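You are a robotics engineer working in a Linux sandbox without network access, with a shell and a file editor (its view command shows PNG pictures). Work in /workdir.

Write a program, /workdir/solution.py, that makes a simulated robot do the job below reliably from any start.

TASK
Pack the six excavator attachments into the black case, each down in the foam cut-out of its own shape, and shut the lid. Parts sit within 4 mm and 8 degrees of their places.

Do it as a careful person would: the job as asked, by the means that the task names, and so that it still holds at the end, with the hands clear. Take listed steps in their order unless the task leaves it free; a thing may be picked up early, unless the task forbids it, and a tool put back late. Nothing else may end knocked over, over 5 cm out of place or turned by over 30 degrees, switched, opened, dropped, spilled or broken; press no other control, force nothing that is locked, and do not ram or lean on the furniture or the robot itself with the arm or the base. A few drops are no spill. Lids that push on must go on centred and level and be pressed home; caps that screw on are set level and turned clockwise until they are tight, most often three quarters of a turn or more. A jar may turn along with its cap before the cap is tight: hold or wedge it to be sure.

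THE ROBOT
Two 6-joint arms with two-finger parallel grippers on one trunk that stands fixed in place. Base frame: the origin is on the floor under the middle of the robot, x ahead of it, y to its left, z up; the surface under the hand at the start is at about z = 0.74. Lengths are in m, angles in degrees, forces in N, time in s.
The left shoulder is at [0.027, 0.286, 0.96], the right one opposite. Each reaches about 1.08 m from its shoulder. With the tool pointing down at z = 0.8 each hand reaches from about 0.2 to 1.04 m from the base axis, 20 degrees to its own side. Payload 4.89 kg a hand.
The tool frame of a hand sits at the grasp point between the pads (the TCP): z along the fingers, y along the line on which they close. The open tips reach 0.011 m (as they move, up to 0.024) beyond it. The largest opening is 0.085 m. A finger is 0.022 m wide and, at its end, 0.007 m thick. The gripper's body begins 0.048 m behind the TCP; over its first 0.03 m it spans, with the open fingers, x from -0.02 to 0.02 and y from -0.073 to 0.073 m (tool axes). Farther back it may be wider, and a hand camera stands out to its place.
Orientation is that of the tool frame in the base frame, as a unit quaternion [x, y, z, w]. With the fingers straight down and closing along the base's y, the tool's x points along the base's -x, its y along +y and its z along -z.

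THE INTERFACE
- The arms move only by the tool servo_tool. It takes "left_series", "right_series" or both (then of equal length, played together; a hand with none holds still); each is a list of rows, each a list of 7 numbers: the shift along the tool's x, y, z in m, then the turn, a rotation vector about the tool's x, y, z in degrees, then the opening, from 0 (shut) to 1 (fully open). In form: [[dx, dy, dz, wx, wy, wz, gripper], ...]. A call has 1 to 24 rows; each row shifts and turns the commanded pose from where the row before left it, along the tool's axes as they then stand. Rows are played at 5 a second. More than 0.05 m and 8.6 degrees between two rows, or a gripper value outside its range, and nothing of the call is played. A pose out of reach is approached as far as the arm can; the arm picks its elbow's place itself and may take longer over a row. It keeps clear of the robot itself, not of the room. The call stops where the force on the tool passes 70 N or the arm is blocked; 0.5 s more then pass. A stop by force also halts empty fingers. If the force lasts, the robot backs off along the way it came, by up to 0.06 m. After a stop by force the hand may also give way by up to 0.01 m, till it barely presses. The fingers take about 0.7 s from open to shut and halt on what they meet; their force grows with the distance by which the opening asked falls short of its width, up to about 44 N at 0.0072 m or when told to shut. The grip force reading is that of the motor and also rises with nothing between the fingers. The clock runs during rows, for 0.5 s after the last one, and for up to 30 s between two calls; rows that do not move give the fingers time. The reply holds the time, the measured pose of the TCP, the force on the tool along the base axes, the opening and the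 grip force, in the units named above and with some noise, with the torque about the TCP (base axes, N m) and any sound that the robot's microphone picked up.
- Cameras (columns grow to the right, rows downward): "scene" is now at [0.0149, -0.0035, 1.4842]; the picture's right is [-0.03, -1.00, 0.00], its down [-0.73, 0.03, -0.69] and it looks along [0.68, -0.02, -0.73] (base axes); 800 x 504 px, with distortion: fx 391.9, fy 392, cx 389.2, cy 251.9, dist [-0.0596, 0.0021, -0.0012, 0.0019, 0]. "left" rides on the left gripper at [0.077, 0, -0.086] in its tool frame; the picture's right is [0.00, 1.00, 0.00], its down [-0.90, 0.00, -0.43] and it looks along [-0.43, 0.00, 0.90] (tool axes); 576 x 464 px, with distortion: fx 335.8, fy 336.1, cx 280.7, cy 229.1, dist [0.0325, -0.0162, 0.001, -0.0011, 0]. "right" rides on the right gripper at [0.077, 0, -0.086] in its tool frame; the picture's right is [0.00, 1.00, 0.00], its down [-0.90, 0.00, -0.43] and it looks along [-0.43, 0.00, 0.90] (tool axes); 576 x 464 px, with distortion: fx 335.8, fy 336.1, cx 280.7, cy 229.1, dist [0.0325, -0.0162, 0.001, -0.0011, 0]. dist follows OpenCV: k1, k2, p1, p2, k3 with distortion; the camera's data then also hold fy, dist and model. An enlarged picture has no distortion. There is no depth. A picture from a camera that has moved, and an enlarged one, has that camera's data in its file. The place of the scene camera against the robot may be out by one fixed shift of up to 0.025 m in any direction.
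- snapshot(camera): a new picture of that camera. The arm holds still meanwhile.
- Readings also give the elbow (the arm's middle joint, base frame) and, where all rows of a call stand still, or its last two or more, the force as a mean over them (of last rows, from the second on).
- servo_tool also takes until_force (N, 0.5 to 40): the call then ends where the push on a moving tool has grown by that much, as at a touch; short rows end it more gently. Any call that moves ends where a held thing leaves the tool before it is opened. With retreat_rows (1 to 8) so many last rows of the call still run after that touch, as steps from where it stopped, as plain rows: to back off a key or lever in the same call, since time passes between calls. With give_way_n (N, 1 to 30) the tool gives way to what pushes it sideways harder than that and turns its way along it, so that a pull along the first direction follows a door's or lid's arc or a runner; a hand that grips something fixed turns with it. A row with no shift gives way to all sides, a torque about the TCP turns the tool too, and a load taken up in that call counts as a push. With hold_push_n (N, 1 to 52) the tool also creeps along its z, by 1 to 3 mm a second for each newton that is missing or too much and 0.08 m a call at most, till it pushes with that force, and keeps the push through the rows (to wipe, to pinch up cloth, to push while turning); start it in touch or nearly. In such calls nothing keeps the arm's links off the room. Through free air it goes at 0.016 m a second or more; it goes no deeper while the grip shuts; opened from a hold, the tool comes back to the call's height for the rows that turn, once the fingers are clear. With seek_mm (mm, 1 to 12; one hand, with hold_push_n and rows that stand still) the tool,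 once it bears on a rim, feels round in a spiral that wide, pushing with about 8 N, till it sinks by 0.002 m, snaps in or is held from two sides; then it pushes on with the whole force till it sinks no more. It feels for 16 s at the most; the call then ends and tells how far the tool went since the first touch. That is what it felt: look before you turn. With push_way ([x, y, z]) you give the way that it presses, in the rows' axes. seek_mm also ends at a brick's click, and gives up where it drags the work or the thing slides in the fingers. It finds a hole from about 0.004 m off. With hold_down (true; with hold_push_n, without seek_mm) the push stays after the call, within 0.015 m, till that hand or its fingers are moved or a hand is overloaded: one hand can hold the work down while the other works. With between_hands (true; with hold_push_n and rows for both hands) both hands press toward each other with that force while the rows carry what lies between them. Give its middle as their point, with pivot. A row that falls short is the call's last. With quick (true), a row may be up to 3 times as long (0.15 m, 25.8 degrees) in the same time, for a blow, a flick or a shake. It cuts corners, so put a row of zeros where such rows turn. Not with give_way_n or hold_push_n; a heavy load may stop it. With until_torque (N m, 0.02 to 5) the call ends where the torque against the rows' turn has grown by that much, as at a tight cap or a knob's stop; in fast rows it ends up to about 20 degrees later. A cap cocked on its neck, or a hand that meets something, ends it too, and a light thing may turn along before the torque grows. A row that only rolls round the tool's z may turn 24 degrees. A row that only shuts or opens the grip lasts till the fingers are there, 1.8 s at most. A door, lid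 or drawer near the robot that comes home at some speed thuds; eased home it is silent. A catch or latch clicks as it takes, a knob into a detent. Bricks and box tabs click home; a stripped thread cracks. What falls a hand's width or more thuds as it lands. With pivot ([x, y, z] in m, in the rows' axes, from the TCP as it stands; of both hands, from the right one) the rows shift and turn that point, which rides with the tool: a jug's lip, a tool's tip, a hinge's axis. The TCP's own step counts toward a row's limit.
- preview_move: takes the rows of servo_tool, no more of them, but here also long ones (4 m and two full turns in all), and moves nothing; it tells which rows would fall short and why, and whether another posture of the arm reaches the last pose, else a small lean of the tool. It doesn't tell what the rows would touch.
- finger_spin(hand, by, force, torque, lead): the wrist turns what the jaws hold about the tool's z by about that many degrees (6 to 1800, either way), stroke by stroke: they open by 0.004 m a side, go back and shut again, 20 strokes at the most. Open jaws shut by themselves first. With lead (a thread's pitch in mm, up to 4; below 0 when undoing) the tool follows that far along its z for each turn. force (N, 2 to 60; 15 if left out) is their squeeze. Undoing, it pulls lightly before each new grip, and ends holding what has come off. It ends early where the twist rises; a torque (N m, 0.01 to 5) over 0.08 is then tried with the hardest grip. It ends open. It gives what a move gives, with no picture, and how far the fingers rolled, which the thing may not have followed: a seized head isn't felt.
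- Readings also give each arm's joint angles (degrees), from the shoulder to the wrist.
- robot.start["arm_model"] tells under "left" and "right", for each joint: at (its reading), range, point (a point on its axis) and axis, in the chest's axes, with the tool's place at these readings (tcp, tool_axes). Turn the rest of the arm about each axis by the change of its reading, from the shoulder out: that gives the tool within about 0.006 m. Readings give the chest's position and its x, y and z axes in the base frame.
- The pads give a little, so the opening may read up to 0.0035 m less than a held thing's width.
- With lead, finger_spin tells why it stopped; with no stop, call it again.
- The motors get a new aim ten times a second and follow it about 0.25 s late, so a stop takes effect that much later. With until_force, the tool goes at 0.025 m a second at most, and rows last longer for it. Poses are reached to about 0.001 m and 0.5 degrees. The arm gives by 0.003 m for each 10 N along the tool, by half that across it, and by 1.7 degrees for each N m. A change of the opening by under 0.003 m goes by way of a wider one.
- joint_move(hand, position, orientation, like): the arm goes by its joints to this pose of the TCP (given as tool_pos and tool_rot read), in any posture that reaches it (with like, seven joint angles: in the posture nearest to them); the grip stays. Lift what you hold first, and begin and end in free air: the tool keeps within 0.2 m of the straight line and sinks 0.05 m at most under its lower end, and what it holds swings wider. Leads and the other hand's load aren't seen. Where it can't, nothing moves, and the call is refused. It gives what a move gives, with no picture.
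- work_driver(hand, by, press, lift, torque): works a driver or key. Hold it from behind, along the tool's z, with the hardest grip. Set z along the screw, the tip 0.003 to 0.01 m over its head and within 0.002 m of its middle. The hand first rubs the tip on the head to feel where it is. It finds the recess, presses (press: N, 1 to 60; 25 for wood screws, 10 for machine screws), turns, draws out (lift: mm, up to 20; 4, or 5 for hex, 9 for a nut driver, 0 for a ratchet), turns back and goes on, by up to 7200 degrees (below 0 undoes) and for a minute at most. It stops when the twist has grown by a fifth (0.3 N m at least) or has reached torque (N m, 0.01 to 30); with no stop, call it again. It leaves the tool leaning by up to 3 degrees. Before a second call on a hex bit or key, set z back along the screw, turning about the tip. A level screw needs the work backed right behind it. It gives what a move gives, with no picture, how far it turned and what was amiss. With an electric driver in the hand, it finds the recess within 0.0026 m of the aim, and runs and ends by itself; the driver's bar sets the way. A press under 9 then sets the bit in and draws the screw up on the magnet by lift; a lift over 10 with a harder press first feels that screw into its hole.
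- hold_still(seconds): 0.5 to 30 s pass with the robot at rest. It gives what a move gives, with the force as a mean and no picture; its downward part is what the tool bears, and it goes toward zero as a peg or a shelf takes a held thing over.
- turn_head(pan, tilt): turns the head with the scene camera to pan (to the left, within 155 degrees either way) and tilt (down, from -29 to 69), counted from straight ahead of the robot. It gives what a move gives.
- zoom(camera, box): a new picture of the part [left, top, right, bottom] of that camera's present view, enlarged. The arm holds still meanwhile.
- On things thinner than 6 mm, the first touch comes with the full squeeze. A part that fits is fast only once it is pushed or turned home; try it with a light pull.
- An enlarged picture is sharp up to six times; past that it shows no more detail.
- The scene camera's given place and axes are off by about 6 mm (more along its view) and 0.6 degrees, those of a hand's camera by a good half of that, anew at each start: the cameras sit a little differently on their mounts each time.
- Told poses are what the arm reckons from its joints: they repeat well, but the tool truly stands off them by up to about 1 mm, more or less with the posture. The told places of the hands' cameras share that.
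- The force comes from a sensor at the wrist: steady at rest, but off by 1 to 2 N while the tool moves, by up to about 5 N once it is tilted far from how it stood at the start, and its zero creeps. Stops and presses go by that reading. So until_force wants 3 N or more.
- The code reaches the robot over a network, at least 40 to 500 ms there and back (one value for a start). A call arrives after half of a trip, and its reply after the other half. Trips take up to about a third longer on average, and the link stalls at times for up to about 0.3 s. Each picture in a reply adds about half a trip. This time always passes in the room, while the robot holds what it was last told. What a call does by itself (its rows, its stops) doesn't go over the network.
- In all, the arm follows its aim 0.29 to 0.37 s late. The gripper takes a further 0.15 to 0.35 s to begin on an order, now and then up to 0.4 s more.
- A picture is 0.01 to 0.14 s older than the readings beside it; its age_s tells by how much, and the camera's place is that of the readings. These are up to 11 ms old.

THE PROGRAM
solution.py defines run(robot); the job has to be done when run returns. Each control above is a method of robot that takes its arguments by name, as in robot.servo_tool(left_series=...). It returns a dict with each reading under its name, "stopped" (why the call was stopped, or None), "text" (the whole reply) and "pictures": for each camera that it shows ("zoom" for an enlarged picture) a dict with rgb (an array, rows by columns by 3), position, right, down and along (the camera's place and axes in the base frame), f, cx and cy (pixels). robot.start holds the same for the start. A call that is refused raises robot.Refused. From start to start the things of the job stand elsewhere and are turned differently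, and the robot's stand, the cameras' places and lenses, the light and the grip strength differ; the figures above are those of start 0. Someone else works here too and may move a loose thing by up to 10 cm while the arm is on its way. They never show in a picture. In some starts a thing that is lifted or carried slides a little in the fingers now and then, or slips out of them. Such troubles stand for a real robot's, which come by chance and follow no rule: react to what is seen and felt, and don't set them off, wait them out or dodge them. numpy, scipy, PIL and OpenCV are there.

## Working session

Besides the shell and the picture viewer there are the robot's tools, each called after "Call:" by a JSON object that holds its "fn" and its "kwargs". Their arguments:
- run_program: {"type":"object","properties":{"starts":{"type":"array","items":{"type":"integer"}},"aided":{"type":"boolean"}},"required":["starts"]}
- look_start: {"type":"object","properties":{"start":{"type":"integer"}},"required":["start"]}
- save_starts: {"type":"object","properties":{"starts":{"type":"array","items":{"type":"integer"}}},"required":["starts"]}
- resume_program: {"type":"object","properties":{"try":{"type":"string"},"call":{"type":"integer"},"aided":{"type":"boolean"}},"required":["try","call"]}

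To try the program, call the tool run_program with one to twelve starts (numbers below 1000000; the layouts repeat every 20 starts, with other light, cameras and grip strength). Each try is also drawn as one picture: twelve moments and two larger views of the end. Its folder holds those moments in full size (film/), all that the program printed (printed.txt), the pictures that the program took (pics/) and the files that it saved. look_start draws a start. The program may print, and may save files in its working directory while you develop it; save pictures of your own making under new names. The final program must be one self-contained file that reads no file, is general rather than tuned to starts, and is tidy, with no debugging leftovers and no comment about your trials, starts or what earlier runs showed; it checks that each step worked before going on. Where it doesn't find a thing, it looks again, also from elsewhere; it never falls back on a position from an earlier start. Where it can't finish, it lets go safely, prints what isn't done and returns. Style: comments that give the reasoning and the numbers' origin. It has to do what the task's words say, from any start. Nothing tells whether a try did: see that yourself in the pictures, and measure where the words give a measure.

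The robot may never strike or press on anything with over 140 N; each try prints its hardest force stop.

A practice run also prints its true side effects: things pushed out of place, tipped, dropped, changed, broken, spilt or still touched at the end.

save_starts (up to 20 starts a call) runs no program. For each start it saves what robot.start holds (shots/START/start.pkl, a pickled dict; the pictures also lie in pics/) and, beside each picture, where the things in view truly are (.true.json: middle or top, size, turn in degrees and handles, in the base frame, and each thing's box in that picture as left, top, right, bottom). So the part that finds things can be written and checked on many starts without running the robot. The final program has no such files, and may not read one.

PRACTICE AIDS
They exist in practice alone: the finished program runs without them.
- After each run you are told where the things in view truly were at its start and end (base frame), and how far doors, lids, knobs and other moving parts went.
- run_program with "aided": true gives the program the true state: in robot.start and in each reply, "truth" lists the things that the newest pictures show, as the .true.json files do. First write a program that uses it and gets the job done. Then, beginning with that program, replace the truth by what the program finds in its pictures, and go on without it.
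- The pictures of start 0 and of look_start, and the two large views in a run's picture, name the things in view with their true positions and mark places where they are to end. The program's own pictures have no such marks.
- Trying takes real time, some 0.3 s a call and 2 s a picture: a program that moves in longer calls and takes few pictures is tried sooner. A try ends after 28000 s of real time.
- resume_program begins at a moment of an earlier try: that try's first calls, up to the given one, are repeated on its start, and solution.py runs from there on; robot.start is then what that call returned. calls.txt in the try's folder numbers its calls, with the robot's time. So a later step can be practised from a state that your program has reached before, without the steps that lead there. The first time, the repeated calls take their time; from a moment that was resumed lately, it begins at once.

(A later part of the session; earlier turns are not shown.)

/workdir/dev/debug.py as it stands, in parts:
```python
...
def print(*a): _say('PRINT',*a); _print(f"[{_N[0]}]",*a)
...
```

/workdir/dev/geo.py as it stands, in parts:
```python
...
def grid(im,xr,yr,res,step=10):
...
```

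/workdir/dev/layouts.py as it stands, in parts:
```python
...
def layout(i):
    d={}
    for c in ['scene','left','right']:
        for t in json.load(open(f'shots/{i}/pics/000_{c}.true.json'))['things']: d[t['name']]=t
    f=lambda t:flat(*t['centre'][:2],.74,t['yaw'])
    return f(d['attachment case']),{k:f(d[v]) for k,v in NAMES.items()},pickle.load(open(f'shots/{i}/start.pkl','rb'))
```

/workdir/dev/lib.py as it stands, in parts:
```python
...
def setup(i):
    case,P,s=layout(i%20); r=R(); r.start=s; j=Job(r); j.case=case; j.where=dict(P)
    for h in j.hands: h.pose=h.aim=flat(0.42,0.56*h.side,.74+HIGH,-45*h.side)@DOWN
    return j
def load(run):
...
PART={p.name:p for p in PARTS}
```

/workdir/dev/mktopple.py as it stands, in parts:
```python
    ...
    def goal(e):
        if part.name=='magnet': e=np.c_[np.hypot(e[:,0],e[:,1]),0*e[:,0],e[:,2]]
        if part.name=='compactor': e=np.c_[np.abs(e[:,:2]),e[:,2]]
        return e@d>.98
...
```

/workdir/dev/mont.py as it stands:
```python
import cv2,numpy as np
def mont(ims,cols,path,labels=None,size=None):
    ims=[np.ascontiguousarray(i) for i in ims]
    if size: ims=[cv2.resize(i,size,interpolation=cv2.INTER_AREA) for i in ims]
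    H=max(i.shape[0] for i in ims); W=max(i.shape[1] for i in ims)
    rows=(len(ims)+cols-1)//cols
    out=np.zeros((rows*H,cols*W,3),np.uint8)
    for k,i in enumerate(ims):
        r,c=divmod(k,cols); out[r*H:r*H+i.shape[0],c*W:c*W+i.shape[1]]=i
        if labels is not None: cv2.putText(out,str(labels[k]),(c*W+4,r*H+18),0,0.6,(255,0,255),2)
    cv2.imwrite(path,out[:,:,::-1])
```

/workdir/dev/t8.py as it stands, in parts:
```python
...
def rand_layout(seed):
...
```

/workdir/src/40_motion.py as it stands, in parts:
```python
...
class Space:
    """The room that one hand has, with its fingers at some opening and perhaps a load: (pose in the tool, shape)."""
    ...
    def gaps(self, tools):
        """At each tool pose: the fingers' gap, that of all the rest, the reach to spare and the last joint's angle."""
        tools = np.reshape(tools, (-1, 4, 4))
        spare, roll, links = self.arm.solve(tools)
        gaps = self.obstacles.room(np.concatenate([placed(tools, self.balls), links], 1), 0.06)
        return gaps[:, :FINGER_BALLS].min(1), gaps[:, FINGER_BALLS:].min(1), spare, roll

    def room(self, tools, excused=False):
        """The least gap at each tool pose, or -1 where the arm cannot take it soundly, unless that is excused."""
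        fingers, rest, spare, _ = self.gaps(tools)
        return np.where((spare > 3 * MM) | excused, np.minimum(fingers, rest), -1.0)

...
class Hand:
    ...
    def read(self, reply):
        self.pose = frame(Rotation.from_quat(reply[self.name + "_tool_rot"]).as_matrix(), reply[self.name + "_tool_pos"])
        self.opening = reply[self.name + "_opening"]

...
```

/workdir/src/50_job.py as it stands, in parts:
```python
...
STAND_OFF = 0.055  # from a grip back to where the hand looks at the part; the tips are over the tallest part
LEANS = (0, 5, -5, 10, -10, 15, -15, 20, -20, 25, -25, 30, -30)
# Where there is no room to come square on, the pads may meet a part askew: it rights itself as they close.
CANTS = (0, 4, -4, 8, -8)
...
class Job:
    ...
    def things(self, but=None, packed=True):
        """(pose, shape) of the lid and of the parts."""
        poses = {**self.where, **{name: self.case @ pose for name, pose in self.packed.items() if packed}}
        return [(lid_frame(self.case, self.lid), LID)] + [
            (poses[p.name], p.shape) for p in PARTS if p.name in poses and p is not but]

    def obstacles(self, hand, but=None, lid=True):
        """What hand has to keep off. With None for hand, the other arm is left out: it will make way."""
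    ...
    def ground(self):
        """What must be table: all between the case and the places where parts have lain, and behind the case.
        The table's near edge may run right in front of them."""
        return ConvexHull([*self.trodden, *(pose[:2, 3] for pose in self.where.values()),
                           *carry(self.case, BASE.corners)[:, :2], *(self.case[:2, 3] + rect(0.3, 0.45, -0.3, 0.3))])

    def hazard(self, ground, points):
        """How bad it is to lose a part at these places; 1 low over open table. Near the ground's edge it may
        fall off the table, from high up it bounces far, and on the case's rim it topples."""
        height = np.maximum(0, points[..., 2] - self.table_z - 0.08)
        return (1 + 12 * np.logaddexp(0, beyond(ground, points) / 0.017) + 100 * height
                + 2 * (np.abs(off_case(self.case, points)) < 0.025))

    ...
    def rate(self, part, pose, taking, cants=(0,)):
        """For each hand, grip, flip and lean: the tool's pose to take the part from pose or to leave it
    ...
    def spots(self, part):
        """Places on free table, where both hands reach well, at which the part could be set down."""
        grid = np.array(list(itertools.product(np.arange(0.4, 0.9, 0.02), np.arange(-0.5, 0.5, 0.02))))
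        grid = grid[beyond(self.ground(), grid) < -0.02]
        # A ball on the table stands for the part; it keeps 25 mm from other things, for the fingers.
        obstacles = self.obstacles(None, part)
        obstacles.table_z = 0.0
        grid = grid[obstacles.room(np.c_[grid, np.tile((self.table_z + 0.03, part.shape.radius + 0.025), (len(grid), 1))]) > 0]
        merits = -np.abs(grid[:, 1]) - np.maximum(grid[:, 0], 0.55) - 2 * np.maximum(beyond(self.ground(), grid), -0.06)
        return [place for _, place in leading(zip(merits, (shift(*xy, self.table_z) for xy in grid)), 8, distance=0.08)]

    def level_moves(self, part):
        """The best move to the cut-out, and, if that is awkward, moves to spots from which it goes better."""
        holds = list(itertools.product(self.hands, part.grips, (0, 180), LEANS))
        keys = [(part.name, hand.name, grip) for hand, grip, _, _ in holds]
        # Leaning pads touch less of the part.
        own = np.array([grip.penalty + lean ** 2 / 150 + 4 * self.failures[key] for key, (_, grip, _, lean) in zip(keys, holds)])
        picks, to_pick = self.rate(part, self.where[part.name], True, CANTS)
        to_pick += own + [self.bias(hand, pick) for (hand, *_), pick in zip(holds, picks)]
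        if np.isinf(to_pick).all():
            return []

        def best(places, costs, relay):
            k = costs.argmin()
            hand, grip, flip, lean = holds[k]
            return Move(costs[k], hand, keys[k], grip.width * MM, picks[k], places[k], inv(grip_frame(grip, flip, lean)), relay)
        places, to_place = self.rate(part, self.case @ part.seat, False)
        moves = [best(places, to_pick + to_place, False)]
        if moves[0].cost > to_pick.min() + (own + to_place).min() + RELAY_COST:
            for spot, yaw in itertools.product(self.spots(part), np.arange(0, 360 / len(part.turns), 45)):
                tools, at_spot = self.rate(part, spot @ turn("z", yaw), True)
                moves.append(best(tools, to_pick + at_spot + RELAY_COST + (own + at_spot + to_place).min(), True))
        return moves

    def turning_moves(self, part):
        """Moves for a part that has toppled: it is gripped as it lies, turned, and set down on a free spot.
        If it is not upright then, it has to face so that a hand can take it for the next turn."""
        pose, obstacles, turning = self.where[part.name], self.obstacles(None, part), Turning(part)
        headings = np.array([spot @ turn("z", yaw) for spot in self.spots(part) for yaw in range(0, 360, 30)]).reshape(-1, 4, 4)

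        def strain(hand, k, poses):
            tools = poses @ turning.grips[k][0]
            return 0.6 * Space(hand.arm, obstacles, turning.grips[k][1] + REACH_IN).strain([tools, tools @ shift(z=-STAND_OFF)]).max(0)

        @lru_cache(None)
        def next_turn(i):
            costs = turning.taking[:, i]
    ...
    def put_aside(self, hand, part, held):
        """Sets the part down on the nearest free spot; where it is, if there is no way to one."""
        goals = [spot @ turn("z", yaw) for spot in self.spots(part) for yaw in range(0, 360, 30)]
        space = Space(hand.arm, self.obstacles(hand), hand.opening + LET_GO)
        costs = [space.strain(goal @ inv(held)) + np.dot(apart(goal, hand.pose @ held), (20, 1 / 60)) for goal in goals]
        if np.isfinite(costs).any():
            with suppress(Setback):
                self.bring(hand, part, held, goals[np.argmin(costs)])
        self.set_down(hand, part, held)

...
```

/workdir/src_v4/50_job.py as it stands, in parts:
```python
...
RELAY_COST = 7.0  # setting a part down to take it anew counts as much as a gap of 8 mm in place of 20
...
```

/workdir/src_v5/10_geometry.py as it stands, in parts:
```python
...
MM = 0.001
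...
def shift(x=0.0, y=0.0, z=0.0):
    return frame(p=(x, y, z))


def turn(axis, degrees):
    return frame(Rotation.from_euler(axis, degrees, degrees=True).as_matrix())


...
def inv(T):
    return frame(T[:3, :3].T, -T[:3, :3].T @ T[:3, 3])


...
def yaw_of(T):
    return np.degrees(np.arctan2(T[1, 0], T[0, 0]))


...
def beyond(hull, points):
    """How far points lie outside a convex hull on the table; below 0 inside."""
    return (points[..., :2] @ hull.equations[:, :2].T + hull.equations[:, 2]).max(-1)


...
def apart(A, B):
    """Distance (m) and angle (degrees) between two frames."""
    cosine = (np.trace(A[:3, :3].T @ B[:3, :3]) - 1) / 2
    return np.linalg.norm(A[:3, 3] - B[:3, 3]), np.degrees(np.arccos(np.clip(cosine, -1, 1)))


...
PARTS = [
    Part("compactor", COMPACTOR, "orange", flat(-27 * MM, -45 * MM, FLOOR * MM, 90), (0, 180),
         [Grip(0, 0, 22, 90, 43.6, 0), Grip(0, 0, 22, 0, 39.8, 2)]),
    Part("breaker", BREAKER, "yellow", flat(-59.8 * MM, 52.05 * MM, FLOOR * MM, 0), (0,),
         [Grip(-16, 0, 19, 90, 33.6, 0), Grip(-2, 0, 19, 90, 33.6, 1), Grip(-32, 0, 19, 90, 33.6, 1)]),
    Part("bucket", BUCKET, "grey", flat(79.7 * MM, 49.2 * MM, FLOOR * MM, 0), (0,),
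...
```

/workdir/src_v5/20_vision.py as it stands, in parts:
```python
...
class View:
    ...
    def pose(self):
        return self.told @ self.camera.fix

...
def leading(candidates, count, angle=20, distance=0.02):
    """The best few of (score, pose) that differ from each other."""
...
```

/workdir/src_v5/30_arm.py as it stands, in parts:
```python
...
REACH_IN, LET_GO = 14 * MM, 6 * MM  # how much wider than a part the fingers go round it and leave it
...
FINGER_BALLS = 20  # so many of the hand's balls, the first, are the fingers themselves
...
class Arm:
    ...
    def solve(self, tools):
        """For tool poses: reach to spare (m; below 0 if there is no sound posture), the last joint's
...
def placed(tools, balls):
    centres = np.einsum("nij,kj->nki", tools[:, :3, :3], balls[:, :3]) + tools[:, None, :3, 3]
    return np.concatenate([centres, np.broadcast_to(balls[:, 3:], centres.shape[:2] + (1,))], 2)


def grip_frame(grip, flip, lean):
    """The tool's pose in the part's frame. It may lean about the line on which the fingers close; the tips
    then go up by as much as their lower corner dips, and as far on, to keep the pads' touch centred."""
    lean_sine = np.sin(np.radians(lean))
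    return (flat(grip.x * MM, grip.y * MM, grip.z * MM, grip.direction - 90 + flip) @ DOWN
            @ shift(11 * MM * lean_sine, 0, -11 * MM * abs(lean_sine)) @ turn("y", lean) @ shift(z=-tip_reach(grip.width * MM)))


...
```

View /workdir/runs/021_start201/film.png

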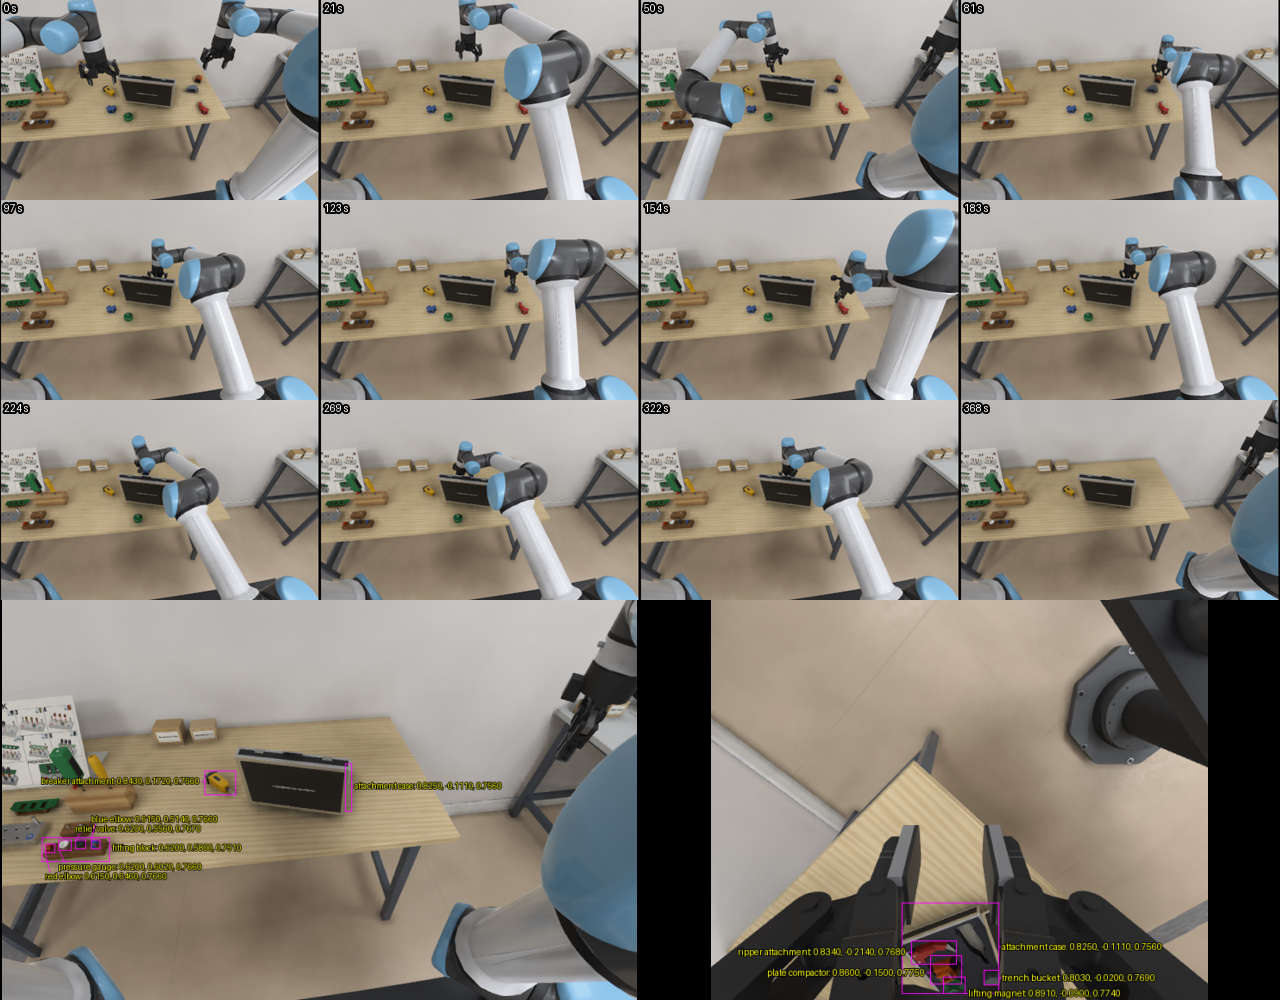

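```bash
cd /workdir && cat dev/layouts.py; ls shots | tr '\n' ' '; cat > dev/c3.py <<'EOF'
exec(open('dev/lib.py').read())
np.set_printoptions(precision=3,suppress=True,linewidth=200)
d=load('021_start201'); v=d['views'][15]
j=setup(1); print(j.case[:3,3],yaw_of(j.case)); j.case=v['case']; j.where=dict(v['where']); j.packed=dict(v['packed']); j.table_z=j.case[2,3]
print(j.case[:3,3],yaw_of(j.case))
part=PART['breaker']; pose=j.case@part.seat; obstacles=j.obstacles(None,part); out=[]
for hand,(g,grip) in itertools.product(j.hands,enumerate(part.grips)):
    space=Space(hand.arm,obstacles,grip.width*MM+LET_GO)
    for flip in (0,180):
        for lean in LEANS:
            at=pose@grip_frame(grip,flip,lean); st=[at,shift(z=.02)@at,shift(z=.04)@at]
            f,r,s,ro=space.gaps(st); 
            spare,roll,links=hand.arm.solve(np.array(st)); lk=obstacles.room(links,.06); hb=obstacles.room(placed(np.array(st),space.balls),.06)[:,FINGER_BALLS:]
            out.append((min(r.min()-7*MM,s.min()-6*MM,f.min()-MM),hand.name,g,flip,lean,f.min(),r.min(),s.min(),ro[0],'links',lk.min(),lk.min(0).argmin(),'hand',hb.min(),hb.min(0).argmin()))
for o in sorted(out,key=lambda o:-o[0])[:16]: print([round(float(x),4) if isinstance(x,float) else x for x in o])
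EOF
python3 dev/c3.py
```

```text
import json,pickle
NAMES={'breaker':'breaker attachment','bucket':'trench bucket','ripper':'ripper attachment','compactor':'plate compactor','magnet':'lifting magnet','coupler':'quick coupler'}
def layout(i):
    d={}
    for c in ['scene','left','right']:
        for t in json.load(open(f'shots/{i}/pics/000_{c}.true.json'))['things']: d[t['name']]=t
    f=lambda t:flat(*t['centre'][:2],.74,t['yaw'])
    return f(d['attachment case']),{k:f(d[v]) for k,v in NAMES.items()},pickle.load(open(f'shots/{i}/start.pkl','rb'))
0 1 10 100 101 102 103 104 105 106 107 108 109 11 110 111 112 113 114 115 116 117 118 119 12 13 14 15 16 17 18 19 2 3 4 5 6 7 8 9 [ 0.825 -0.111  0.74 ] 72.0
[ 0.826 -0.111  0.74 ] 72.57281024806169
[0.0029, 'right', 0, 0, 15, 0.0039, 0.0118, 0.1363, 57.7492, 'links', 0.0118, np.int64(8), 'hand', 0.0283, np.int64(3)]
[0.0029, 'right', 0, 180, -15, 0.0039, 0.0118, 0.1363, -122.2508, 'links', 0.0118, np.int64(8), 'hand', 0.0283, np.int64(14)]
[0.0029, 'right', 1, 0, 15, 0.0039, 0.0105, 0.1269, 56.854, 'links', 0.0105, np.int64(8), 'hand', 0.0283, np.int64(3)]
[0.0029, 'right', 1, 180, -15, 0.0039, 0.0105, 0.1269, -123.146, 'links', 0.0105, np.int64(8), 'hand', 0.0283, np.int64(14)]
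[0.0029, 'right', 2, 0, 20, 0.0039, 0.0114, 0.1323, 56.6979, 'links', 0.0114, np.int64(9), 'hand', 0.0281, np.int64(3)]
[0.0029, 'right', 2, 0, -20, 0.0039, 0.0166, 0.2416, 69.7102, 'links', 0.0178, np.int64(5), 'hand', 0.0166, np.int64(3)]
[0.0029, 'right', 2, 180, 20, 0.0039, 0.0166, 0.2416, -110.2898, 'links', 0.0178, np.int64(5), 'hand', 0.0166, np.int64(14)]
[0.0029, 'right', 2, 180, -20, 0.0039, 0.0114, 0.1323, -123.3021, 'links', 0.0114, np.int64(9), 'hand', 0.0281, np.int64(14)]
[0.0029, 'right', 2, 0, -25, 0.0039, 0.0107, 0.2531, 70.8451, 'links', 0.0304, np.int64(5), 'hand', 0.0107, np.int64(3)]
[0.0029, 'right', 2, 180, 25, 0.0039, 0.0107, 0.2531, -109.1549, 'links', 0.0304, np.int64(5), 'hand', 0.0107, np.int64(14)]
[0.0029, 'right', 0, 0, -25, 0.0039, 0.017, 0.2452, 69.4202, 'links', 0.017, np.int64(5), 'hand', 0.0246, np.int64(3)]
[0.0029, 'right', 0, 180, 25, 0.0039, 0.017, 0.2452, -110.5798, 'links', 0.017, np.int64(5), 'hand', 0.0246, np.int64(14)]
[0.0029, 'right', 0, 0, -30, 0.0039, 0.0183, 0.2562, 70.366, 'links', 0.0308, np.int64(4), 'hand', 0.0183, np.int64(3)]
[0.0029, 'right', 0, 180, 30, 0.0039, 0.0183, 0.2562, -109.634, 'links', 0.0308, np.int64(4), 'hand', 0.0183, np.int64(14)]
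[0.0029, 'right', 1, 0, -30, 0.0039, 0.0188, 0.2492, 69.0664, 'links', 0.0188, np.int64(5), 'hand', 0.0271, np.int64(3)]
[0.0029, 'right', 1, 180, 30, 0.0039, 0.0188, 0.2492, -110.9336, 'links', 0.0188, np.int64(5), 'hand', 0.0271, np.int64(14)]
```

```bash
cd /workdir && cat > dev/c3.py <<'EOF'
exec(open('dev/lib.py').read())
np.set_printoptions(precision=3,suppress=True,linewidth=200)
d=load('021_start201')
for n in (13,-1):
    v=d['views'][n]
    j=setup(1); P=dict(j.where); j.case=v['case']; j.where=dict(v['where']); j.packed=dict(v['packed']); j.table_z=j.case[2,3]
    j.trodden=[T[:2,3] for k,T in P.items() if k not in j.where and k!='breaker']
    j.where.setdefault('breaker',P['breaker'])
    part=PART['breaker']; print({k:T[:2,3] for k,T in j.where.items()})
    print([s[:2,3].round(2).tolist() for s in j.spots(part)])
    picks,c=j.rate(part,j.where['breaker'],True,CANTS); print(c.reshape(2,-1).min(1))
    print(sorted(round(float(m.cost),1) for m in j.level_moves(part))[:6])
    j.where['breaker']=P['breaker']; print(sorted(round(float(m.cost),1) for m in j.level_moves(part))[:6])
EOF
python3 dev/c3.py; grep SURVEY runs/021_start201/trace.txt
```

```text
{'breaker': array([0.844, 0.173]), 'bucket': array([ 0.796, -0.383]), 'ripper': array([ 0.635, -0.404]), 'coupler': array([0.689, 0.16 ]), 'magnet': array([0.636, 0.064])}
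[[0.86, 0.14]]
[0.119   inf]
[inf, inf, inf, inf, inf, inf]
[inf, inf, inf, inf, inf, inf]
{'breaker': array([0.843, 0.172])}
[[0.66, -0.32], [0.86, 0.14], [0.74, -0.36], [0.82, -0.38], [0.88, -0.44]]
[0.12  inf]
[41.7, inf, inf, inf, inf, inf]
[41.7, inf, inf, inf, inf, inf]
[ 23   52.0] SURVEY case (826.2 -110.9 740.0 yaw 72.6 tilt 0.0) None ['[1.1 -1.5 3.1 0.2 0.1 -0.0]', '[1.5 2.2 -3.2 0.3 -0.3 0.2]', '[0.0 0.0 0.0 0.0 0.0 0.0]'] {'compactor': '(917.0 -470.6 740.1 yaw 146.6 tilt 0.1)', 'breaker': '(844.3 172.9 739.8 yaw -138.1 tilt 0.3)', 'bucket': '(796.4 -383.3 740.0 yaw 120.8 tilt 0.4)', 'ripper': '(635.0 -404.4 739.9 yaw 13.1 tilt 0.4)', 'coupler': '(688.7 159.9 739.9 yaw 82.8 tilt 0.1)', 'magnet': '(635.5 64.5 740.0 yaw -1.8 tilt 0.2)'}
```

```bash
cd /workdir && ls dev; grep -n -A16 "def spots" src_v3/50_job.py; cat dev/t8.py | head -50; python3 - <<'EOF'
exec(open('dev/lib.py').read())
for i in range(20):
    c,P,s=layout(i); print(i,c[:2,3].round(2),round(yaw_of(c)),' '.join(f"{k[:3]}({T[0,3]:.2f},{T[1,3]:.2f})" for k,T in P.items()))
EOF
```

```text
a1.py
a2.py
a3.py
a4.py
a5.py
a6.py
a7.py
b1.py
build.sh
c1.py
c2.py
c3.py
c4.py
c5.py
c6.py
case.json
case_a.json
debug.py
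dropdata.py
e1.py
e2.py
e3.py
e4.py
explib.py
fit.py
g1.py
geo.py
inject.py
l1.py
l2.py
layouts.py
lib.py
lidonly.py
m0.py
m1.py
mktopple.py
mont.py
p1.py
p2.py
parts.json
pm.py
replay.py
s1.py
s2.py
s3.py
shape.py
t1.py
t2.py
t3.py
t4.py
t5.py
t6.py
t7.py
t8.py
t9.py
topple.py
tr.sh
v1.py
v2.py
x1.py
288:    def spots(self, part):
289-        """Places on free table, where both hands reach well, at which the part could be set down."""
290-        known = np.r_[self.trodden or np.zeros((0, 2)), carry(self.case, BASE.corners * 0.8)[:, :2],
291-                      np.reshape([pose[:2, 3] for pose in self.where.values()], (-1, 2))]
292-        grid = np.array(list(itertools.product(np.arange(0.4, 0.9, 0.02), np.arange(-0.5, 0.5, 0.02))))
293-        grid = grid[within(cv2.convexHull(known.astype(np.float32))[:, 0], grid)]
294-        # A ball on the table stands for the part; it keeps 25 mm from other things, for the fingers.
295-        obstacles = self.obstacles(None, part)
296-        obstacles.table_z = 0.0
297-        grid = grid[obstacles.room(np.c_[grid, np.tile((self.table_z + 0.03, part.shape.radius + 0.025), (len(grid), 1))]) > 0]
298-        return [place for _, place in leading([(-abs(y) - max(x, 0.55), shift(x, y, self.table_z)) for x, y in grid], 8, distance=0.08)]
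299-
300-    def level_moves(self, part):
301-        """The best move to the cut-out, and, if that is awkward, moves to spots from which it goes better."""
302-        holds = list(itertools.product(self.hands, part.grips, (0, 180), LEANS))
303-        keys = [(part.name, hand.name, grip) for hand, grip, _, _ in holds]
304-        # Leaning pads touch less of the part.
exec(open('dev/lib.py').read())
def _route(sp,a,b,m):
    try: return Route(sp,a,b,m).corners()
    except Setback: return None
Space.route=_route
def rand_layout(seed):
    r=np.random.default_rng(seed); j=setup(seed%20)
    if seed<20: return j
    cx,cy=r.uniform(.64,.83),r.uniform(-.15,.155); yaw=r.uniform(-180,180) if seed%2 else r.normal(-80,50)
    j.case=flat(cx,cy,.74,yaw); j.where={}
    for p in PARTS:
        side=1 if p.name in('breaker','magnet','coupler') else -1
        for _ in range(1000):
            pose=flat(np.clip(cx+r.uniform(-.25,.18),.45,.93),cy+side*r.uniform(.16,.45),.74,r.uniform(-180,180))
            if abs(pose[1,3])>.5 or np.hypot(pose[0,3]-.06,abs(pose[1,3])-.42)>.9: continue
            ob=j.obstacles(None); ob.table_z=0; pts=carry(pose,p.shape.points[::10]); pts=np.r_[pts,pts+(0,0,.05)]
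            if ob.room(np.c_[pts,0*pts[:,0]],.06).min()>.035: break
        j.where[p.name]=pose
    return j
if __name__=='__main__':
  for i in range(int(sys.argv[1]),int(sys.argv[2])):
    j=rand_layout(i); out=[]; t0=time.time(); todo=list(PARTS); n=0; worst=0; bad=False
    while todo and n<16:
        part=todo.pop(0); n+=1
        try: m=j.choose(part)
        except Setback: out.append(part.name[:4]+':NONE'); todo.append(part); continue
        h=m.hand; h.opening=m.width+REACH_IN; worst=max(worst,m.cost)
        a=j.space(h).route(h.aim,m.pick@shift(z=-STAND_OFF),0.02)
        j.trodden.append(j.where.pop(part.name)[:2,3])
        h.opening=m.width; sp=j.space(h,None,(m.held,part.shape))
        tools=np.array([shift(z=l)@m.place for l in np.arange(0.026,0.08,0.004)]); g=tools[np.argmax(np.minimum(sp.room(tools),0.013))]
        b=sp.route(shift(z=.02)@m.pick,g,0.013)
        if m.relay: j.where[part.name]=m.place@m.held; todo.insert(0,part)
        else: j.packed[part.name]=part.seat
        h.opening+=LET_GO
        c=j.space(h).route(shift(z=.04)@m.place,h.aim,0.03)
        if m.relay or m.cost>14 or any(q is None for q in(a,b,c)) or m.key[2] not in part.grips:
            out.append(f"{part.name[:4]}{'>R' if m.relay else ''}:{h.name[0]}{part.grips.index(m.key[2]) if m.key[2] in part.grips else 'T'} l{180-tilt_of(m.pick):.0f} c{m.cost:.0f} "+'/'.join('X' if q is None else str(len(q)) for q in(a,b,c)))
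    sw=list(itertools.islice(j.lid_sweeps(),1)); rt=sw and j.space(sw[0][0]).route(sw[0][0].aim,sw[0][1][0]@shift(z=-.045),.02)
    print(i,'FAIL' if todo else 'ok',np.round(j.case[:2,3],2),round(yaw_of(j.case)),'|'.join(out),'lid',sw and (sw[0][0].name,None if rt is None else len(rt)),round(time.time()-t0),flush=True)
0 [ 0.8  -0.06] 0 bre(0.78,0.25) buc(0.80,-0.25) rip(0.56,-0.10) com(0.65,-0.38) mag(0.68,0.13) cou(0.56,0.28)
1 [ 0.82 -0.11] 72 bre(0.84,0.17) buc(0.80,-0.38) rip(0.63,-0.41) com(0.92,-0.47) mag(0.61,0.06) cou(0.69,0.16)
2 [ 0.76 -0.06] 171 bre(0.59,0.17) buc(0.77,-0.29) rip(0.55,-0.27) com(0.64,-0.40) mag(0.53,0.33) cou(0.72,0.20)
3 [0.66 0.03] -59 bre(0.58,0.34) buc(0.45,-0.34) rip(0.72,-0.25) com(0.55,-0.22) mag(0.47,0.33) cou(0.52,0.49)
4 [ 0.76 -0.15] 12 bre(0.62,0.18) buc(0.73,-0.42) rip(0.53,-0.28) com(0.50,-0.47) mag(0.49,0.19) cou(0.71,0.12)
5 [0.79 0.12] -80 bre(0.61,0.33) buc(0.57,-0.24) rip(0.73,-0.20) com(0.67,-0.33) mag(0.58,-0.03) cou(0.71,0.44)
6 [ 0.7  -0.11] -90 bre(0.71,0.12) buc(0.89,-0.37) rip(0.64,-0.36) com(0.69,-0.48) mag(0.70,0.21) cou(0.67,0.35)
7 [ 0.73 -0.06] -175 bre(0.74,0.22) buc(0.73,-0.28) rip(0.56,-0.26) com(0.61,-0.43) mag(0.57,0.17) cou(0.56,0.35)
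8 [0.72 0.07] 169 bre(0.75,0.31) buc(0.72,-0.17) rip(0.68,-0.29) com(0.55,-0.29) mag(0.61,0.33) cou(0.55,0.47)
9 [0.7  0.15] -64 bre(0.79,0.47) buc(0.69,-0.10) rip(0.59,-0.11) com(0.65,-0.26) mag(0.63,0.40) cou(0.65,0.51)
10 [0.77 0.1 ] -20 bre(0.77,0.41) buc(0.72,-0.26) rip(0.55,-0.27) com(0.61,-0.18) mag(0.54,0.18) cou(0.62,0.37)
11 [0.72 0.08] -25 bre(0.51,0.36) buc(0.69,-0.16) rip(0.56,-0.15) com(0.79,-0.21) mag(0.69,0.44) cou(0.59,0.41)
12 [0.74 0.12] -92 bre(0.78,0.38) buc(0.81,-0.15) rip(0.61,-0.14) com(0.76,-0.28) mag(0.59,0.34) cou(0.69,0.40)
13 [ 0.7  -0.04] -107 bre(0.77,0.25) buc(0.64,-0.29) rip(0.78,-0.30) com(0.72,-0.39) mag(0.74,0.41) cou(0.61,0.26)
14 [0.67 0.03] -82 bre(0.77,0.26) buc(0.59,-0.24) rip(0.57,-0.36) com(0.73,-0.23) mag(0.65,0.28) cou(0.63,0.38)
15 [0.68 0.07] -91 bre(0.92,0.24) buc(0.83,-0.16) rip(0.62,-0.20) com(0.67,-0.32) mag(0.59,0.28) cou(0.78,0.27)
16 [ 0.7  -0.05] -90 bre(0.93,0.12) buc(0.82,-0.27) rip(0.62,-0.31) com(0.68,-0.42) mag(0.76,0.17) cou(0.65,0.42)
17 [0.7  0.05] -103 bre(0.64,0.36) buc(0.77,-0.19) rip(0.61,-0.27) com(0.78,-0.34) mag(0.63,0.28) cou(0.61,0.45)
18 [ 0.64 -0.08] -7 bre(0.71,0.18) buc(0.66,-0.33) rip(0.52,-0.27) com(0.52,-0.46) mag(0.54,0.13) cou(0.57,0.26)
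19 [0.64 0.  ] 16 bre(0.58,0.24) buc(0.66,-0.25) rip(0.48,-0.27) com(0.51,-0.37) mag(0.45,0.22) cou(0.45,0.31)
```

```bash
cd /workdir && python3 - <<'EOF'
s=open('src/50_job.py').read()
s=s.replace('''    def spots(self, part):
        """Places on free table, where both hands reach well, at which the part could be set down."""''','''    def spots(self, part, roll=0.0):
        """Places on free table, where both hands reach well, at which the part could be set down and roll a little."""''')
s=s.replace("grid = grid[beyond(self.ground(), grid) < -0.02]","grid = grid[beyond(self.ground(), grid) < -roll]")
s=s.replace('''headings = np.array([spot @ turn("z", yaw) for spot in self.spots(part) for''','''headings = np.array([spot @ turn("z", yaw) for spot in self.spots(part, 0.02) for''')
open('src/50_job.py','w').write(s)
EOF
(OMP_NUM_THREADS=1 python3 dev/t8.py 0 70 > tmp/t8a.txt 2>&1 &) ; OMP_NUM_THREADS=1 timeout 560 python3 dev/t8.py 70 140 > tmp/t8b.txt 2>&1; grep -c ok tmp/t8a.txt tmp/t8b.txt; grep -h "FAIL\|NONE\|X\|lid \[\]\|None\|Error" tmp/t8a.txt tmp/t8b.txt; head -20 tmp/t8a.txt
```

```text
tmp/t8a.txt:1
tmp/t8b.txt:9
KeyError: 'breaker'
KeyError: 'ripper'
0 ok [ 0.8  -0.06] 0 magn:r0 l25 c14 3/6/2 lid ('right', 2) 9
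Traceback (most recent call last):
  File "/workdir/dev/t8.py", line 25, in <module>
    try: m=j.choose(part)
           ~~~~~~~~^^^^^^
  File "<string>", line 362, in choose
  File "<string>", line 313, in level_moves
KeyError: 'breaker'
```

```bash
cd /workdir && sed -i 's/        try: m=j.choose(part)/        keep=j.where[part.name]\n        try: m=j.choose(part)/; s/except Setback: out.append(part.name\[:4\]+.:NONE.); todo.append(part); continue/except Setback: j.where[part.name]=keep; out.append(part.name[:4]+":NONE"); todo.append(part); continue/' dev/t8.py && (OMP_NUM_THREADS=1 timeout 570 python3 dev/t8.py 0 70 > tmp/t8a.txt 2>&1 &) ; OMP_NUM_THREADS=1 timeout 570 python3 dev/t8.py 70 140 > tmp/t8b.txt 2>&1; grep -c ok tmp/t8a.txt tmp/t8b.txt; grep -h "FAIL\|NONE\|X\|lid \[\]\|None\|Error" tmp/t8a.txt tmp/t8b.txt; head -20 tmp/t8a.txt
```

```text
tmp/t8a.txt:57
tmp/t8b.txt:57
1 ok [ 0.82 -0.11] 72 brea:NONE|coup>R:l0 l15 c12 2/5/2|brea>R:l0 l0 c16 2/3/2 lid ('right', 2) 16
56 FAIL [ 0.78 -0.14] 9 coup:NONE|magn>R:l0 l20 c19 2/2/2|coup:NONE|coup:NONE|coup:NONE|coup:NONE|coup:NONE|coup:NONE|coup:NONE|coup:NONE|coup:NONE lid ('right', 3) 45
79 FAIL [ 0.81 -0.13] 152 ripp:NONE|ripp:NONE|ripp:NONE|ripp:NONE|ripp:NONE|ripp:NONE|ripp:NONE|ripp:NONE|ripp:NONE|ripp:NONE|ripp:NONE lid ('left', 2) 10
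82 FAIL [0.83 0.11] -25 buck:NONE|coup>R:l0 l0 c14 2/4/2|buck:NONE|buck:NONE|buck:NONE|buck:NONE|buck:NONE|buck:NONE|buck:NONE|buck:NONE|buck:NONE lid ('left', 2) 10
89 ok [0.75 0.08] 83 brea:NONE|brea>R:l0 l0 c13 2/3/2 lid ('right', 2) 16
101 FAIL [ 0.82 -0.04] 103 brea:NONE|brea:NONE|brea:NONE|brea:NONE|brea:NONE|brea:NONE|brea:NONE|brea:NONE|brea:NONE|brea:NONE|brea:NONE lid ('left', 2) 8
0 ok [ 0.8  -0.06] 0 magn:r0 l25 c14 3/6/2 lid ('right', 2) 9
1 ok [ 0.82 -0.11] 72 brea:NONE|coup>R:l0 l15 c12 2/5/2|brea>R:l0 l0 c16 2/3/2 lid ('right', 2) 16
2 ok [ 0.76 -0.06] 171 buck>R:r0 l15 c11 2/4/2|ripp>R:r0 l5 c12 2/4/3 lid ('left', 2) 11
3 ok [0.66 0.03] -59  lid ('left', 2) 6
4 ok [ 0.76 -0.15] 12 coup>R:l0 l5 c10 2/3/3 lid ('right', 3) 11
5 ok [0.79 0.12] -80  lid ('left', 2) 7
6 ok [ 0.7  -0.11] -90  lid ('right', 2) 7
7 ok [ 0.73 -0.06] -175 buck>R:r1 l20 c16 2/7/3|ripp>R:r1 l20 c15 2/4/4 lid ('right', 2) 11
8 ok [0.72 0.07] 169 ripp>R:r0 l0 c11 2/2/2 lid ('left', 3) 11
9 ok [0.7  0.15] -64  lid ('left', 2) 7
10 ok [0.77 0.1 ] -20  lid ('left', 2) 8
11 ok [0.72 0.08] -25  lid ('left', 2) 6
12 ok [0.74 0.12] -92  lid ('left', 2) 7
13 ok [ 0.7  -0.04] -107  lid ('right', 2) 7
14 ok [0.67 0.03] -82  lid ('left', 2) 8
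15 ok [0.68 0.07] -91  lid ('left', 2) 11
16 ok [ 0.7  -0.05] -90 brea:l1 l9 c21 2/4/2 lid ('right', 2) 9
17 ok [0.7  0.05] -103  lid ('right', 2) 8
18 ok [ 0.64 -0.08] -7 coup>R:l0 l0 c9 2/4/3 lid ('right', 2) 14
19 ok [0.64 0.  ] 16  lid ('right', 3) 12
```

```bash
cd /workdir && cat > dev/c4.py <<'EOF'
import sys; argv=sys.argv; __name__='x'
exec(open('dev/t8.py').read())
np.set_printoptions(precision=2,suppress=True,linewidth=200)
for seed,name in ((1,'breaker'),(56,'coupler'),(79,'ripper'),(82,'bucket'),(89,'breaker'),(101,'breaker')):
    j=rand_layout(seed); part=PART[name]
    print(seed,name,j.case[:2,3],round(yaw_of(j.case)),{k[:3]:T[:2,3] for k,T in j.where.items()})
    for stage in (0,1):
        if stage:
            for p in PARTS:
                if p is not part: j.trodden.append(j.where.pop(p.name)[:2,3]); j.packed[p.name]=p.seat
        print('  pick',j.rate(part,j.where[name],True,CANTS)[1].reshape(2,-1).min(1),'place',j.rate(part,j.case@part.seat,False)[1].reshape(2,-1).min(1),'spots',[s[:2,3].round(2).tolist() for s in j.spots(part)])
EOF
python3 dev/c4.py
```

```text
1 breaker [ 0.82 -0.11] 72 {'bre': array([0.84, 0.17]), 'buc': array([ 0.8 , -0.38]), 'rip': array([ 0.63, -0.41]), 'com': array([ 0.92, -0.47]), 'mag': array([0.61, 0.06]), 'cou': array([0.69, 0.16])}
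  pick [0.12  inf] place [ inf 1.59] spots [[0.86, 0.14]]
  pick [0.12  inf] place [ inf 1.59] spots [[0.62, 0.06], [0.66, -0.32], [0.86, 0.14], [0.74, -0.36], [0.64, -0.4], [0.82, -0.38], [0.88, -0.44]]
56 coupler [ 0.78 -0.14] 9 {'com': array([ 0.84, -0.46]), 'bre': array([0.79, 0.12]), 'buc': array([ 0.91, -0.32]), 'rip': array([ 0.72, -0.5 ]), 'cou': array([0.92, 0.17]), 'mag': array([0.74, 0.26])}
  pick [0.02  inf] place [ inf 0.02] spots [[0.66, 0.06], [0.7, 0.16], [0.88, 0.1], [0.74, -0.34], [0.82, 0.22], [0.82, -0.34]]
  pick [0.02  inf] place [ inf 0.02] spots [[0.72, 0.06], [0.8, 0.08], [0.74, 0.14], [0.82, 0.16], [0.88, 0.1], [0.76, 0.22], [0.74, -0.34], [0.82, -0.32]]
79 ripper [ 0.81 -0.13] 152 {'com': array([ 0.58, -0.31]), 'bre': array([0.77, 0.14]), 'buc': array([ 0.83, -0.44]), 'rip': array([ 0.58, -0.48]), 'cou': array([0.59, 0.18]), 'mag': array([0.89, 0.07])}
  pick [inf  0.] place [inf inf] spots [[0.62, 0.0], [0.66, -0.38], [0.74, -0.36], [0.6, -0.44], [0.68, -0.46]]
  pick [inf  0.] place [inf inf] spots [[0.62, 0.0], [0.64, 0.08], [0.72, 0.12], [0.6, 0.16], [0.8, 0.1], [0.88, 0.06], [0.64, -0.3], [0.64, -0.38]]
82 bucket [0.83 0.11] -25 {'com': array([ 0.68, -0.14]), 'bre': array([0.64, 0.42]), 'buc': array([ 0.79, -0.27]), 'rip': array([ 0.64, -0.28]), 'cou': array([0.78, 0.44]), 'mag': array([0.63, 0.3 ])}
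  pick [5.59 0.  ] place [inf inf] spots [[0.66, -0.02], [0.78, -0.08], [0.8, -0.16], [0.88, -0.12], [0.78, -0.24], [0.88, -0.2], [0.86, 0.36]]
  pick [5.59 0.  ] place [inf inf] spots [[0.7, -0.04], [0.7, -0.12], [0.78, -0.08], [0.7, -0.2], [0.78, -0.16], [0.86, -0.12], [0.64, 0.26], [0.68, 0.34]]
89 breaker [0.75 0.08] 83 {'com': array([ 0.51, -0.23]), 'bre': array([0.83, 0.44]), 'buc': array([ 0.61, -0.16]), 'rip': array([ 0.89, -0.21]), 'cou': array([0.51, 0.36]), 'mag': array([0.71, 0.48])}
  pick [0.32  inf] place [ inf 1.34] spots [[0.74, -0.2], [0.72, 0.34], [0.8, 0.34], [0.88, 0.32], [0.86, 0.4]]
  pick [0.32  inf] place [ inf 1.34] spots [[0.56, -0.16], [0.64, -0.16], [0.52, 0.24], [0.72, -0.18], [0.54, 0.32], [0.62, 0.36], [0.8, -0.18], [0.7, 0.36]]
101 breaker [ 0.82 -0.04] 103 {'com': array([ 0.82, -0.29]), 'bre': array([0.93, 0.23]), 'buc': array([ 0.67, -0.43]), 'rip': array([ 0.93, -0.44]), 'cou': array([0.77, 0.4 ]), 'mag': array([0.67, 0.28])}
  pick [ 0. inf] place [inf inf] spots [[0.8, 0.22], [0.88, 0.24], [0.88, 0.32]]
  pick [ 0. inf] place [inf inf] spots [[0.74, 0.2], [0.74, 0.28], [0.82, 0.22], [0.72, -0.32], [0.8, -0.3], [0.82, 0.3], [0.7, -0.4], [0.78, -0.38]]
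```

```bash
cd /workdir && cat > dev/c4.py <<'EOF'
import sys; argv=sys.argv; __name__='x'
exec(open('dev/t8.py').read())
np.set_printoptions(precision=2,suppress=True,linewidth=200)
for seed,name in ((79,'ripper'),(82,'bucket'),(101,'breaker')):
    j=rand_layout(seed); part=PART[name]; pose=j.case@part.seat; obstacles=j.obstacles(None,part); out=[]
    print(seed,name,j.case[:2,3],round(yaw_of(j.case)),pose[:2,3])
    for hand,(g,grip) in itertools.product(j.hands,enumerate(part.grips)):
        space=Space(hand.arm,obstacles,grip.width*MM+LET_GO)
        for flip in (0,180):
            for lean in range(-45,46,5):
                at=pose@grip_frame(grip,flip,lean); st=[at,shift(z=.02)@at,shift(z=.04)@at]
                f,r,s,ro=space.gaps(st); 
                spare,roll,links=hand.arm.solve(np.array(st)); lk=obstacles.room(links,.06); hb=obstacles.room(placed(np.array(st),space.balls),.06)[:,FINGER_BALLS:]
                out.append((min(r.min()-7*MM,s.min()-6*MM,f.min()-MM),hand.name,g,flip,lean,f.min(),r.min(),s.min(),ro[0],'links',lk.min(),int(lk.min(0).argmin()),'hand',hb.min(),int(hb.min(0).argmin())))
    for o in sorted(out,key=lambda o:-o[0])[:6]: print([round(float(x),4) if isinstance(x,float) else x for x in o])
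EOF
python3 dev/c4.py
```

```text
79 ripper [ 0.81 -0.13] 152 [ 0.92 -0.14]
[-0.0156, 'right', 1, 0, 0, 0.0032, -0.0086, 0.0143, -127.8624, 'links', -0.0086, 17, 'hand', 0.0381, 0]
[-0.0156, 'right', 1, 180, 0, 0.0032, -0.0086, 0.0143, 52.1376, 'links', -0.0086, 17, 'hand', 0.0381, 11]
[-0.0164, 'right', 1, 0, -5, 0.0032, -0.0094, -0.0029, -129.0751, 'links', -0.0094, 21, 'hand', 0.0388, 0]
[-0.0164, 'right', 1, 180, 5, 0.0032, -0.0094, -0.0029, 50.9249, 'links', -0.0094, 21, 'hand', 0.0388, 11]
[-0.0193, 'right', 0, 0, 5, 0.0041, -0.0123, 0.0073, -127.7466, 'links', -0.0123, 18, 'hand', 0.0398, 0]
[-0.0193, 'right', 0, 180, -5, 0.0041, -0.0123, 0.0073, 52.2534, 'links', -0.0123, 18, 'hand', 0.0398, 11]
82 bucket [0.83 0.11] -25 [0.92 0.12]
[0.0038, 'left', 0, 0, -45, 0.0048, 0.0111, 0.1776, -12.7243, 'links', 0.0111, 17, 'hand', 0.0192, 23]
[0.0038, 'left', 0, 180, 45, 0.0048, 0.0111, 0.1776, 167.2757, 'links', 0.0111, 17, 'hand', 0.0243, 11]
[-0.0074, 'left', 0, 0, -40, 0.0049, -0.0004, 0.1687, -13.4377, 'links', -0.0004, 17, 'hand', 0.0264, 0]
[-0.0074, 'left', 0, 180, 40, 0.0049, -0.0004, 0.1687, 166.5623, 'links', -0.0004, 17, 'hand', 0.0264, 11]
[-0.0101, 'left', 1, 0, 5, 0.0064, -0.0031, 0.0086, -60.0667, 'links', -0.0031, 17, 'hand', 0.0384, 23]
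[-0.0101, 'left', 1, 180, -5, 0.0064, -0.0031, 0.0086, 119.9333, 'links', -0.0031, 17, 'hand', 0.0442, 5]
101 breaker [ 0.82 -0.04] 103 [ 0.78 -0.11]
[0.0028, 'right', 1, 0, -45, 0.0038, 0.0104, 0.1507, 107.6026, 'links', 0.0188, 7, 'hand', 0.0104, 23]
[0.0028, 'right', 1, 180, 45, 0.0038, 0.014, 0.1507, -72.3974, 'links', 0.0188, 7, 'hand', 0.014, 14]
[0.0012, 'right', 0, 0, -35, 0.0038, 0.0082, 0.1503, 103.5567, 'links', 0.0082, 8, 'hand', 0.0125, 3]
[0.0012, 'right', 0, 180, 35, 0.0038, 0.0082, 0.1503, -76.4433, 'links', 0.0082, 8, 'hand', 0.0125, 14]
[0.0004, 'right', 1, 0, -40, 0.0038, 0.0074, 0.1511, 104.7964, 'links', 0.0074, 8, 'hand', 0.0194, 3]
[0.0004, 'right', 1, 180, 40, 0.0038, 0.0074, 0.1511, -75.2036, 'links', 0.0074, 8, 'hand', 0.0194, 14]
```

```bash
cd /workdir && python3 - <<'EOF'
s=open('src/50_job.py').read()
old=s[s.index('    def spots(self'):s.index('    def level_moves')]
new='''    def spots(self, part, roll=0.0):
        """Places on free table, where both hands reach well, at which the part could be set down and roll a little.
        The robot faces the table squarely, so the whole rectangle round the known ground will do."""
        ground, obstacles = self.ground(), self.obstacles(None, part)
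        (x0, y0), (x1, y1) = np.maximum(ground.min_bound + roll, (0.4, -0.5)), np.minimum(ground.max_bound - roll, (0.9, 0.5))
        grid = np.array(list(itertools.product(np.arange(x0, x1, 0.02), np.arange(y0, y1, 0.02))))
        # A ball stands for the part, 10 mm off other things.
        obstacles.table_z = 0.0
        grid = grid[obstacles.room(np.c_[grid, np.tile((self.table_z + 0.03, part.shape.radius + roll), (len(grid), 1))]) > 0.01]
        merits = -np.abs(grid[:, 1]) - np.maximum(grid[:, 0], 0.55) - 2 * np.maximum(beyond(ground, grid), -0.06)
        return [place for _, place in leading(zip(merits, (shift(*xy, self.table_z) for xy in grid)), 10, distance=0.07)]

'''
s=s.replace(old,new)
s=s.replace("LEANS = (0, 5, -5, 10, -10, 15, -15, 20, -20, 25, -25, 30, -30)","LEANS = (0, 5, -5, 10, -10, 15, -15, 20, -20, 25, -25, 30, -30, 35, 40, 45)  # below -30 the camera is too low")
open('src/50_job.py','w').write(s)
EOF
grep -n "\* self.ground\|self.ground()" src/50_job.py; (OMP_NUM_THREADS=1 timeout 570 python3 dev/t8.py 0 70 > tmp/t8a.txt 2>&1 &) ; OMP_NUM_THREADS=1 timeout 570 python3 dev/t8.py 78 140 > tmp/t8b.txt 2>&1; grep -c ok tmp/t8a.txt tmp/t8b.txt; grep -h "FAIL\|NONE\|X\|lid \[\]\|None\|Error" tmp/t8a.txt tmp/t8b.txt; head -20 tmp/t8a.txt
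```

```text
299:        ground, obstacles = self.ground(), self.obstacles(None, part)
357:                         + self.hazard(self.ground(), headings[:, :3, 3]) + [np.dot(apart(goal, pose), (3, 1 / 90)) for goal in goals])
446:        corners = Route(space, lifted, over, 0.013, partial(self.hazard, self.ground())).corners()
tmp/t8a.txt:57
tmp/t8b.txt:50
79 FAIL [ 0.81 -0.13] 152 ripp:NONE|ripp:NONE|ripp:NONE|ripp:NONE|ripp:NONE|ripp:NONE|ripp:NONE|ripp:NONE|ripp:NONE|ripp:NONE|ripp:NONE lid ('left', 2) 13
0 ok [ 0.8  -0.06] 0 magn:r0 l25 c14 3/6/2 lid ('right', 2) 11
1 ok [ 0.82 -0.11] 72 brea>R:l2 l15 c22 2/5/3|coup>R:l0 l0 c10 2/2/2 lid ('right', 2) 20
2 ok [ 0.76 -0.06] 171 buck>R:r0 l15 c11 2/6/3|ripp>R:r0 l5 c12 2/4/3 lid ('left', 2) 14
3 ok [0.66 0.03] -59  lid ('left', 2) 7
4 ok [ 0.76 -0.15] 12 coup>R:l0 l0 c9 2/2/2 lid ('right', 3) 12
5 ok [0.79 0.12] -80  lid ('left', 2) 7
6 ok [ 0.7  -0.11] -90  lid ('right', 2) 8
7 ok [ 0.73 -0.06] -175 buck>R:r1 l20 c16 2/7/2|ripp>R:r1 l20 c15 2/5/4 lid ('right', 2) 14
8 ok [0.72 0.07] 169 ripp>R:r0 l10 c11 2/5/3 lid ('left', 3) 15
9 ok [0.7  0.15] -64  lid ('left', 2) 8
10 ok [0.77 0.1 ] -20  lid ('left', 2) 9
11 ok [0.72 0.08] -25  lid ('left', 2) 8
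12 ok [0.74 0.12] -92  lid ('left', 2) 9
13 ok [ 0.7  -0.04] -107  lid ('right', 2) 8
14 ok [0.67 0.03] -82  lid ('left', 2) 9
15 ok [0.68 0.07] -91  lid ('left', 2) 11
16 ok [ 0.7  -0.05] -90 brea:l1 l9 c21 2/4/2 lid ('right', 2) 9
17 ok [0.7  0.05] -103  lid ('right', 2) 8
18 ok [ 0.64 -0.08] -7 coup>R:l0 l0 c9 2/4/3 lid ('right', 2) 15
19 ok [0.64 0.  ] 16  lid ('right', 3) 13
```

```bash
cd /workdir && python3 - <<'EOF'
s=open('src/50_job.py').read()
s=s.replace('''                tools, at_spot = self.rate(part, spot @ turn("z", yaw), True)
                moves.append(best(tools, to_pick + at_spot + RELAY_COST + (own + at_spot + to_place).min(), True))
''','''                tools, at_spot = self.rate(part, spot @ turn("z", yaw), True)
                afterwards = (own + at_spot + to_place).min() + min(5, self.hazard(self.ground(), spot[:3, 3]) / 3)
                moves.append(best(tools, to_pick + at_spot + RELAY_COST + afterwards, True))
''')
s=s.replace('''        costs = [space.strain(goal @ inv(held)) + np.dot(apart(goal, hand.pose @ held), (20, 1 / 60)) for goal in goals]
''','''        costs = [space.strain(goal @ inv(held)) + np.dot(apart(goal, hand.pose @ held), (20, 1 / 60))
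                 + self.hazard(self.ground(), goal[:3, 3]) / 3 for goal in goals]
''')
open('src/50_job.py','w').write(s)
EOF
(OMP_NUM_THREADS=1 timeout 570 python3 dev/t8.py 140 200 > tmp/t8a.txt 2>&1 &) ; OMP_NUM_THREADS=1 timeout 570 python3 dev/t8.py 200 260 > tmp/t8b.txt 2>&1; grep -c ok tmp/t8a.txt tmp/t8b.txt; grep -h "FAIL\|NONE\|X\|lid \[\]\|None\|Error" tmp/t8a.txt tmp/t8b.txt; cat tmp/t8a.txt tmp/t8b.txt | grep " c[23][0-9]"
```

```text
tmp/t8a.txt:49
tmp/t8b.txt:46
147 FAIL [0.83 0.09] 48 brea>R:l0 l10 c10 2/5/4|coup:NONE|magn>R:l0 l10 c13 2/4/3|coup:NONE|coup:NONE|coup:NONE|coup:NONE|coup:NONE|coup:NONE|coup:NONE|coup:NONE lid ('right', 2) 20
214 FAIL [ 0.66 -0.02] -27 brea:NONE|brea:NONE|brea:NONE|brea:NONE|brea:NONE|brea:NONE|brea:NONE|brea:NONE|brea:NONE|brea:NONE|brea:NONE lid ('left', 2) 28
205 ok [ 0.81 -0.08] 116 brea>R:l0 l0 c25 2/4/2|brea:r2 l15 c15 3/4/5 lid ('left', 2) 18
215 ok [ 0.81 -0.14] 178 brea>R:l0 l0 c18 2/2/2|ripp>R:r0 l0 c29 2/5/2|ripp:l0 l45 c22 2/4/2 lid ('right', 2) 19
```

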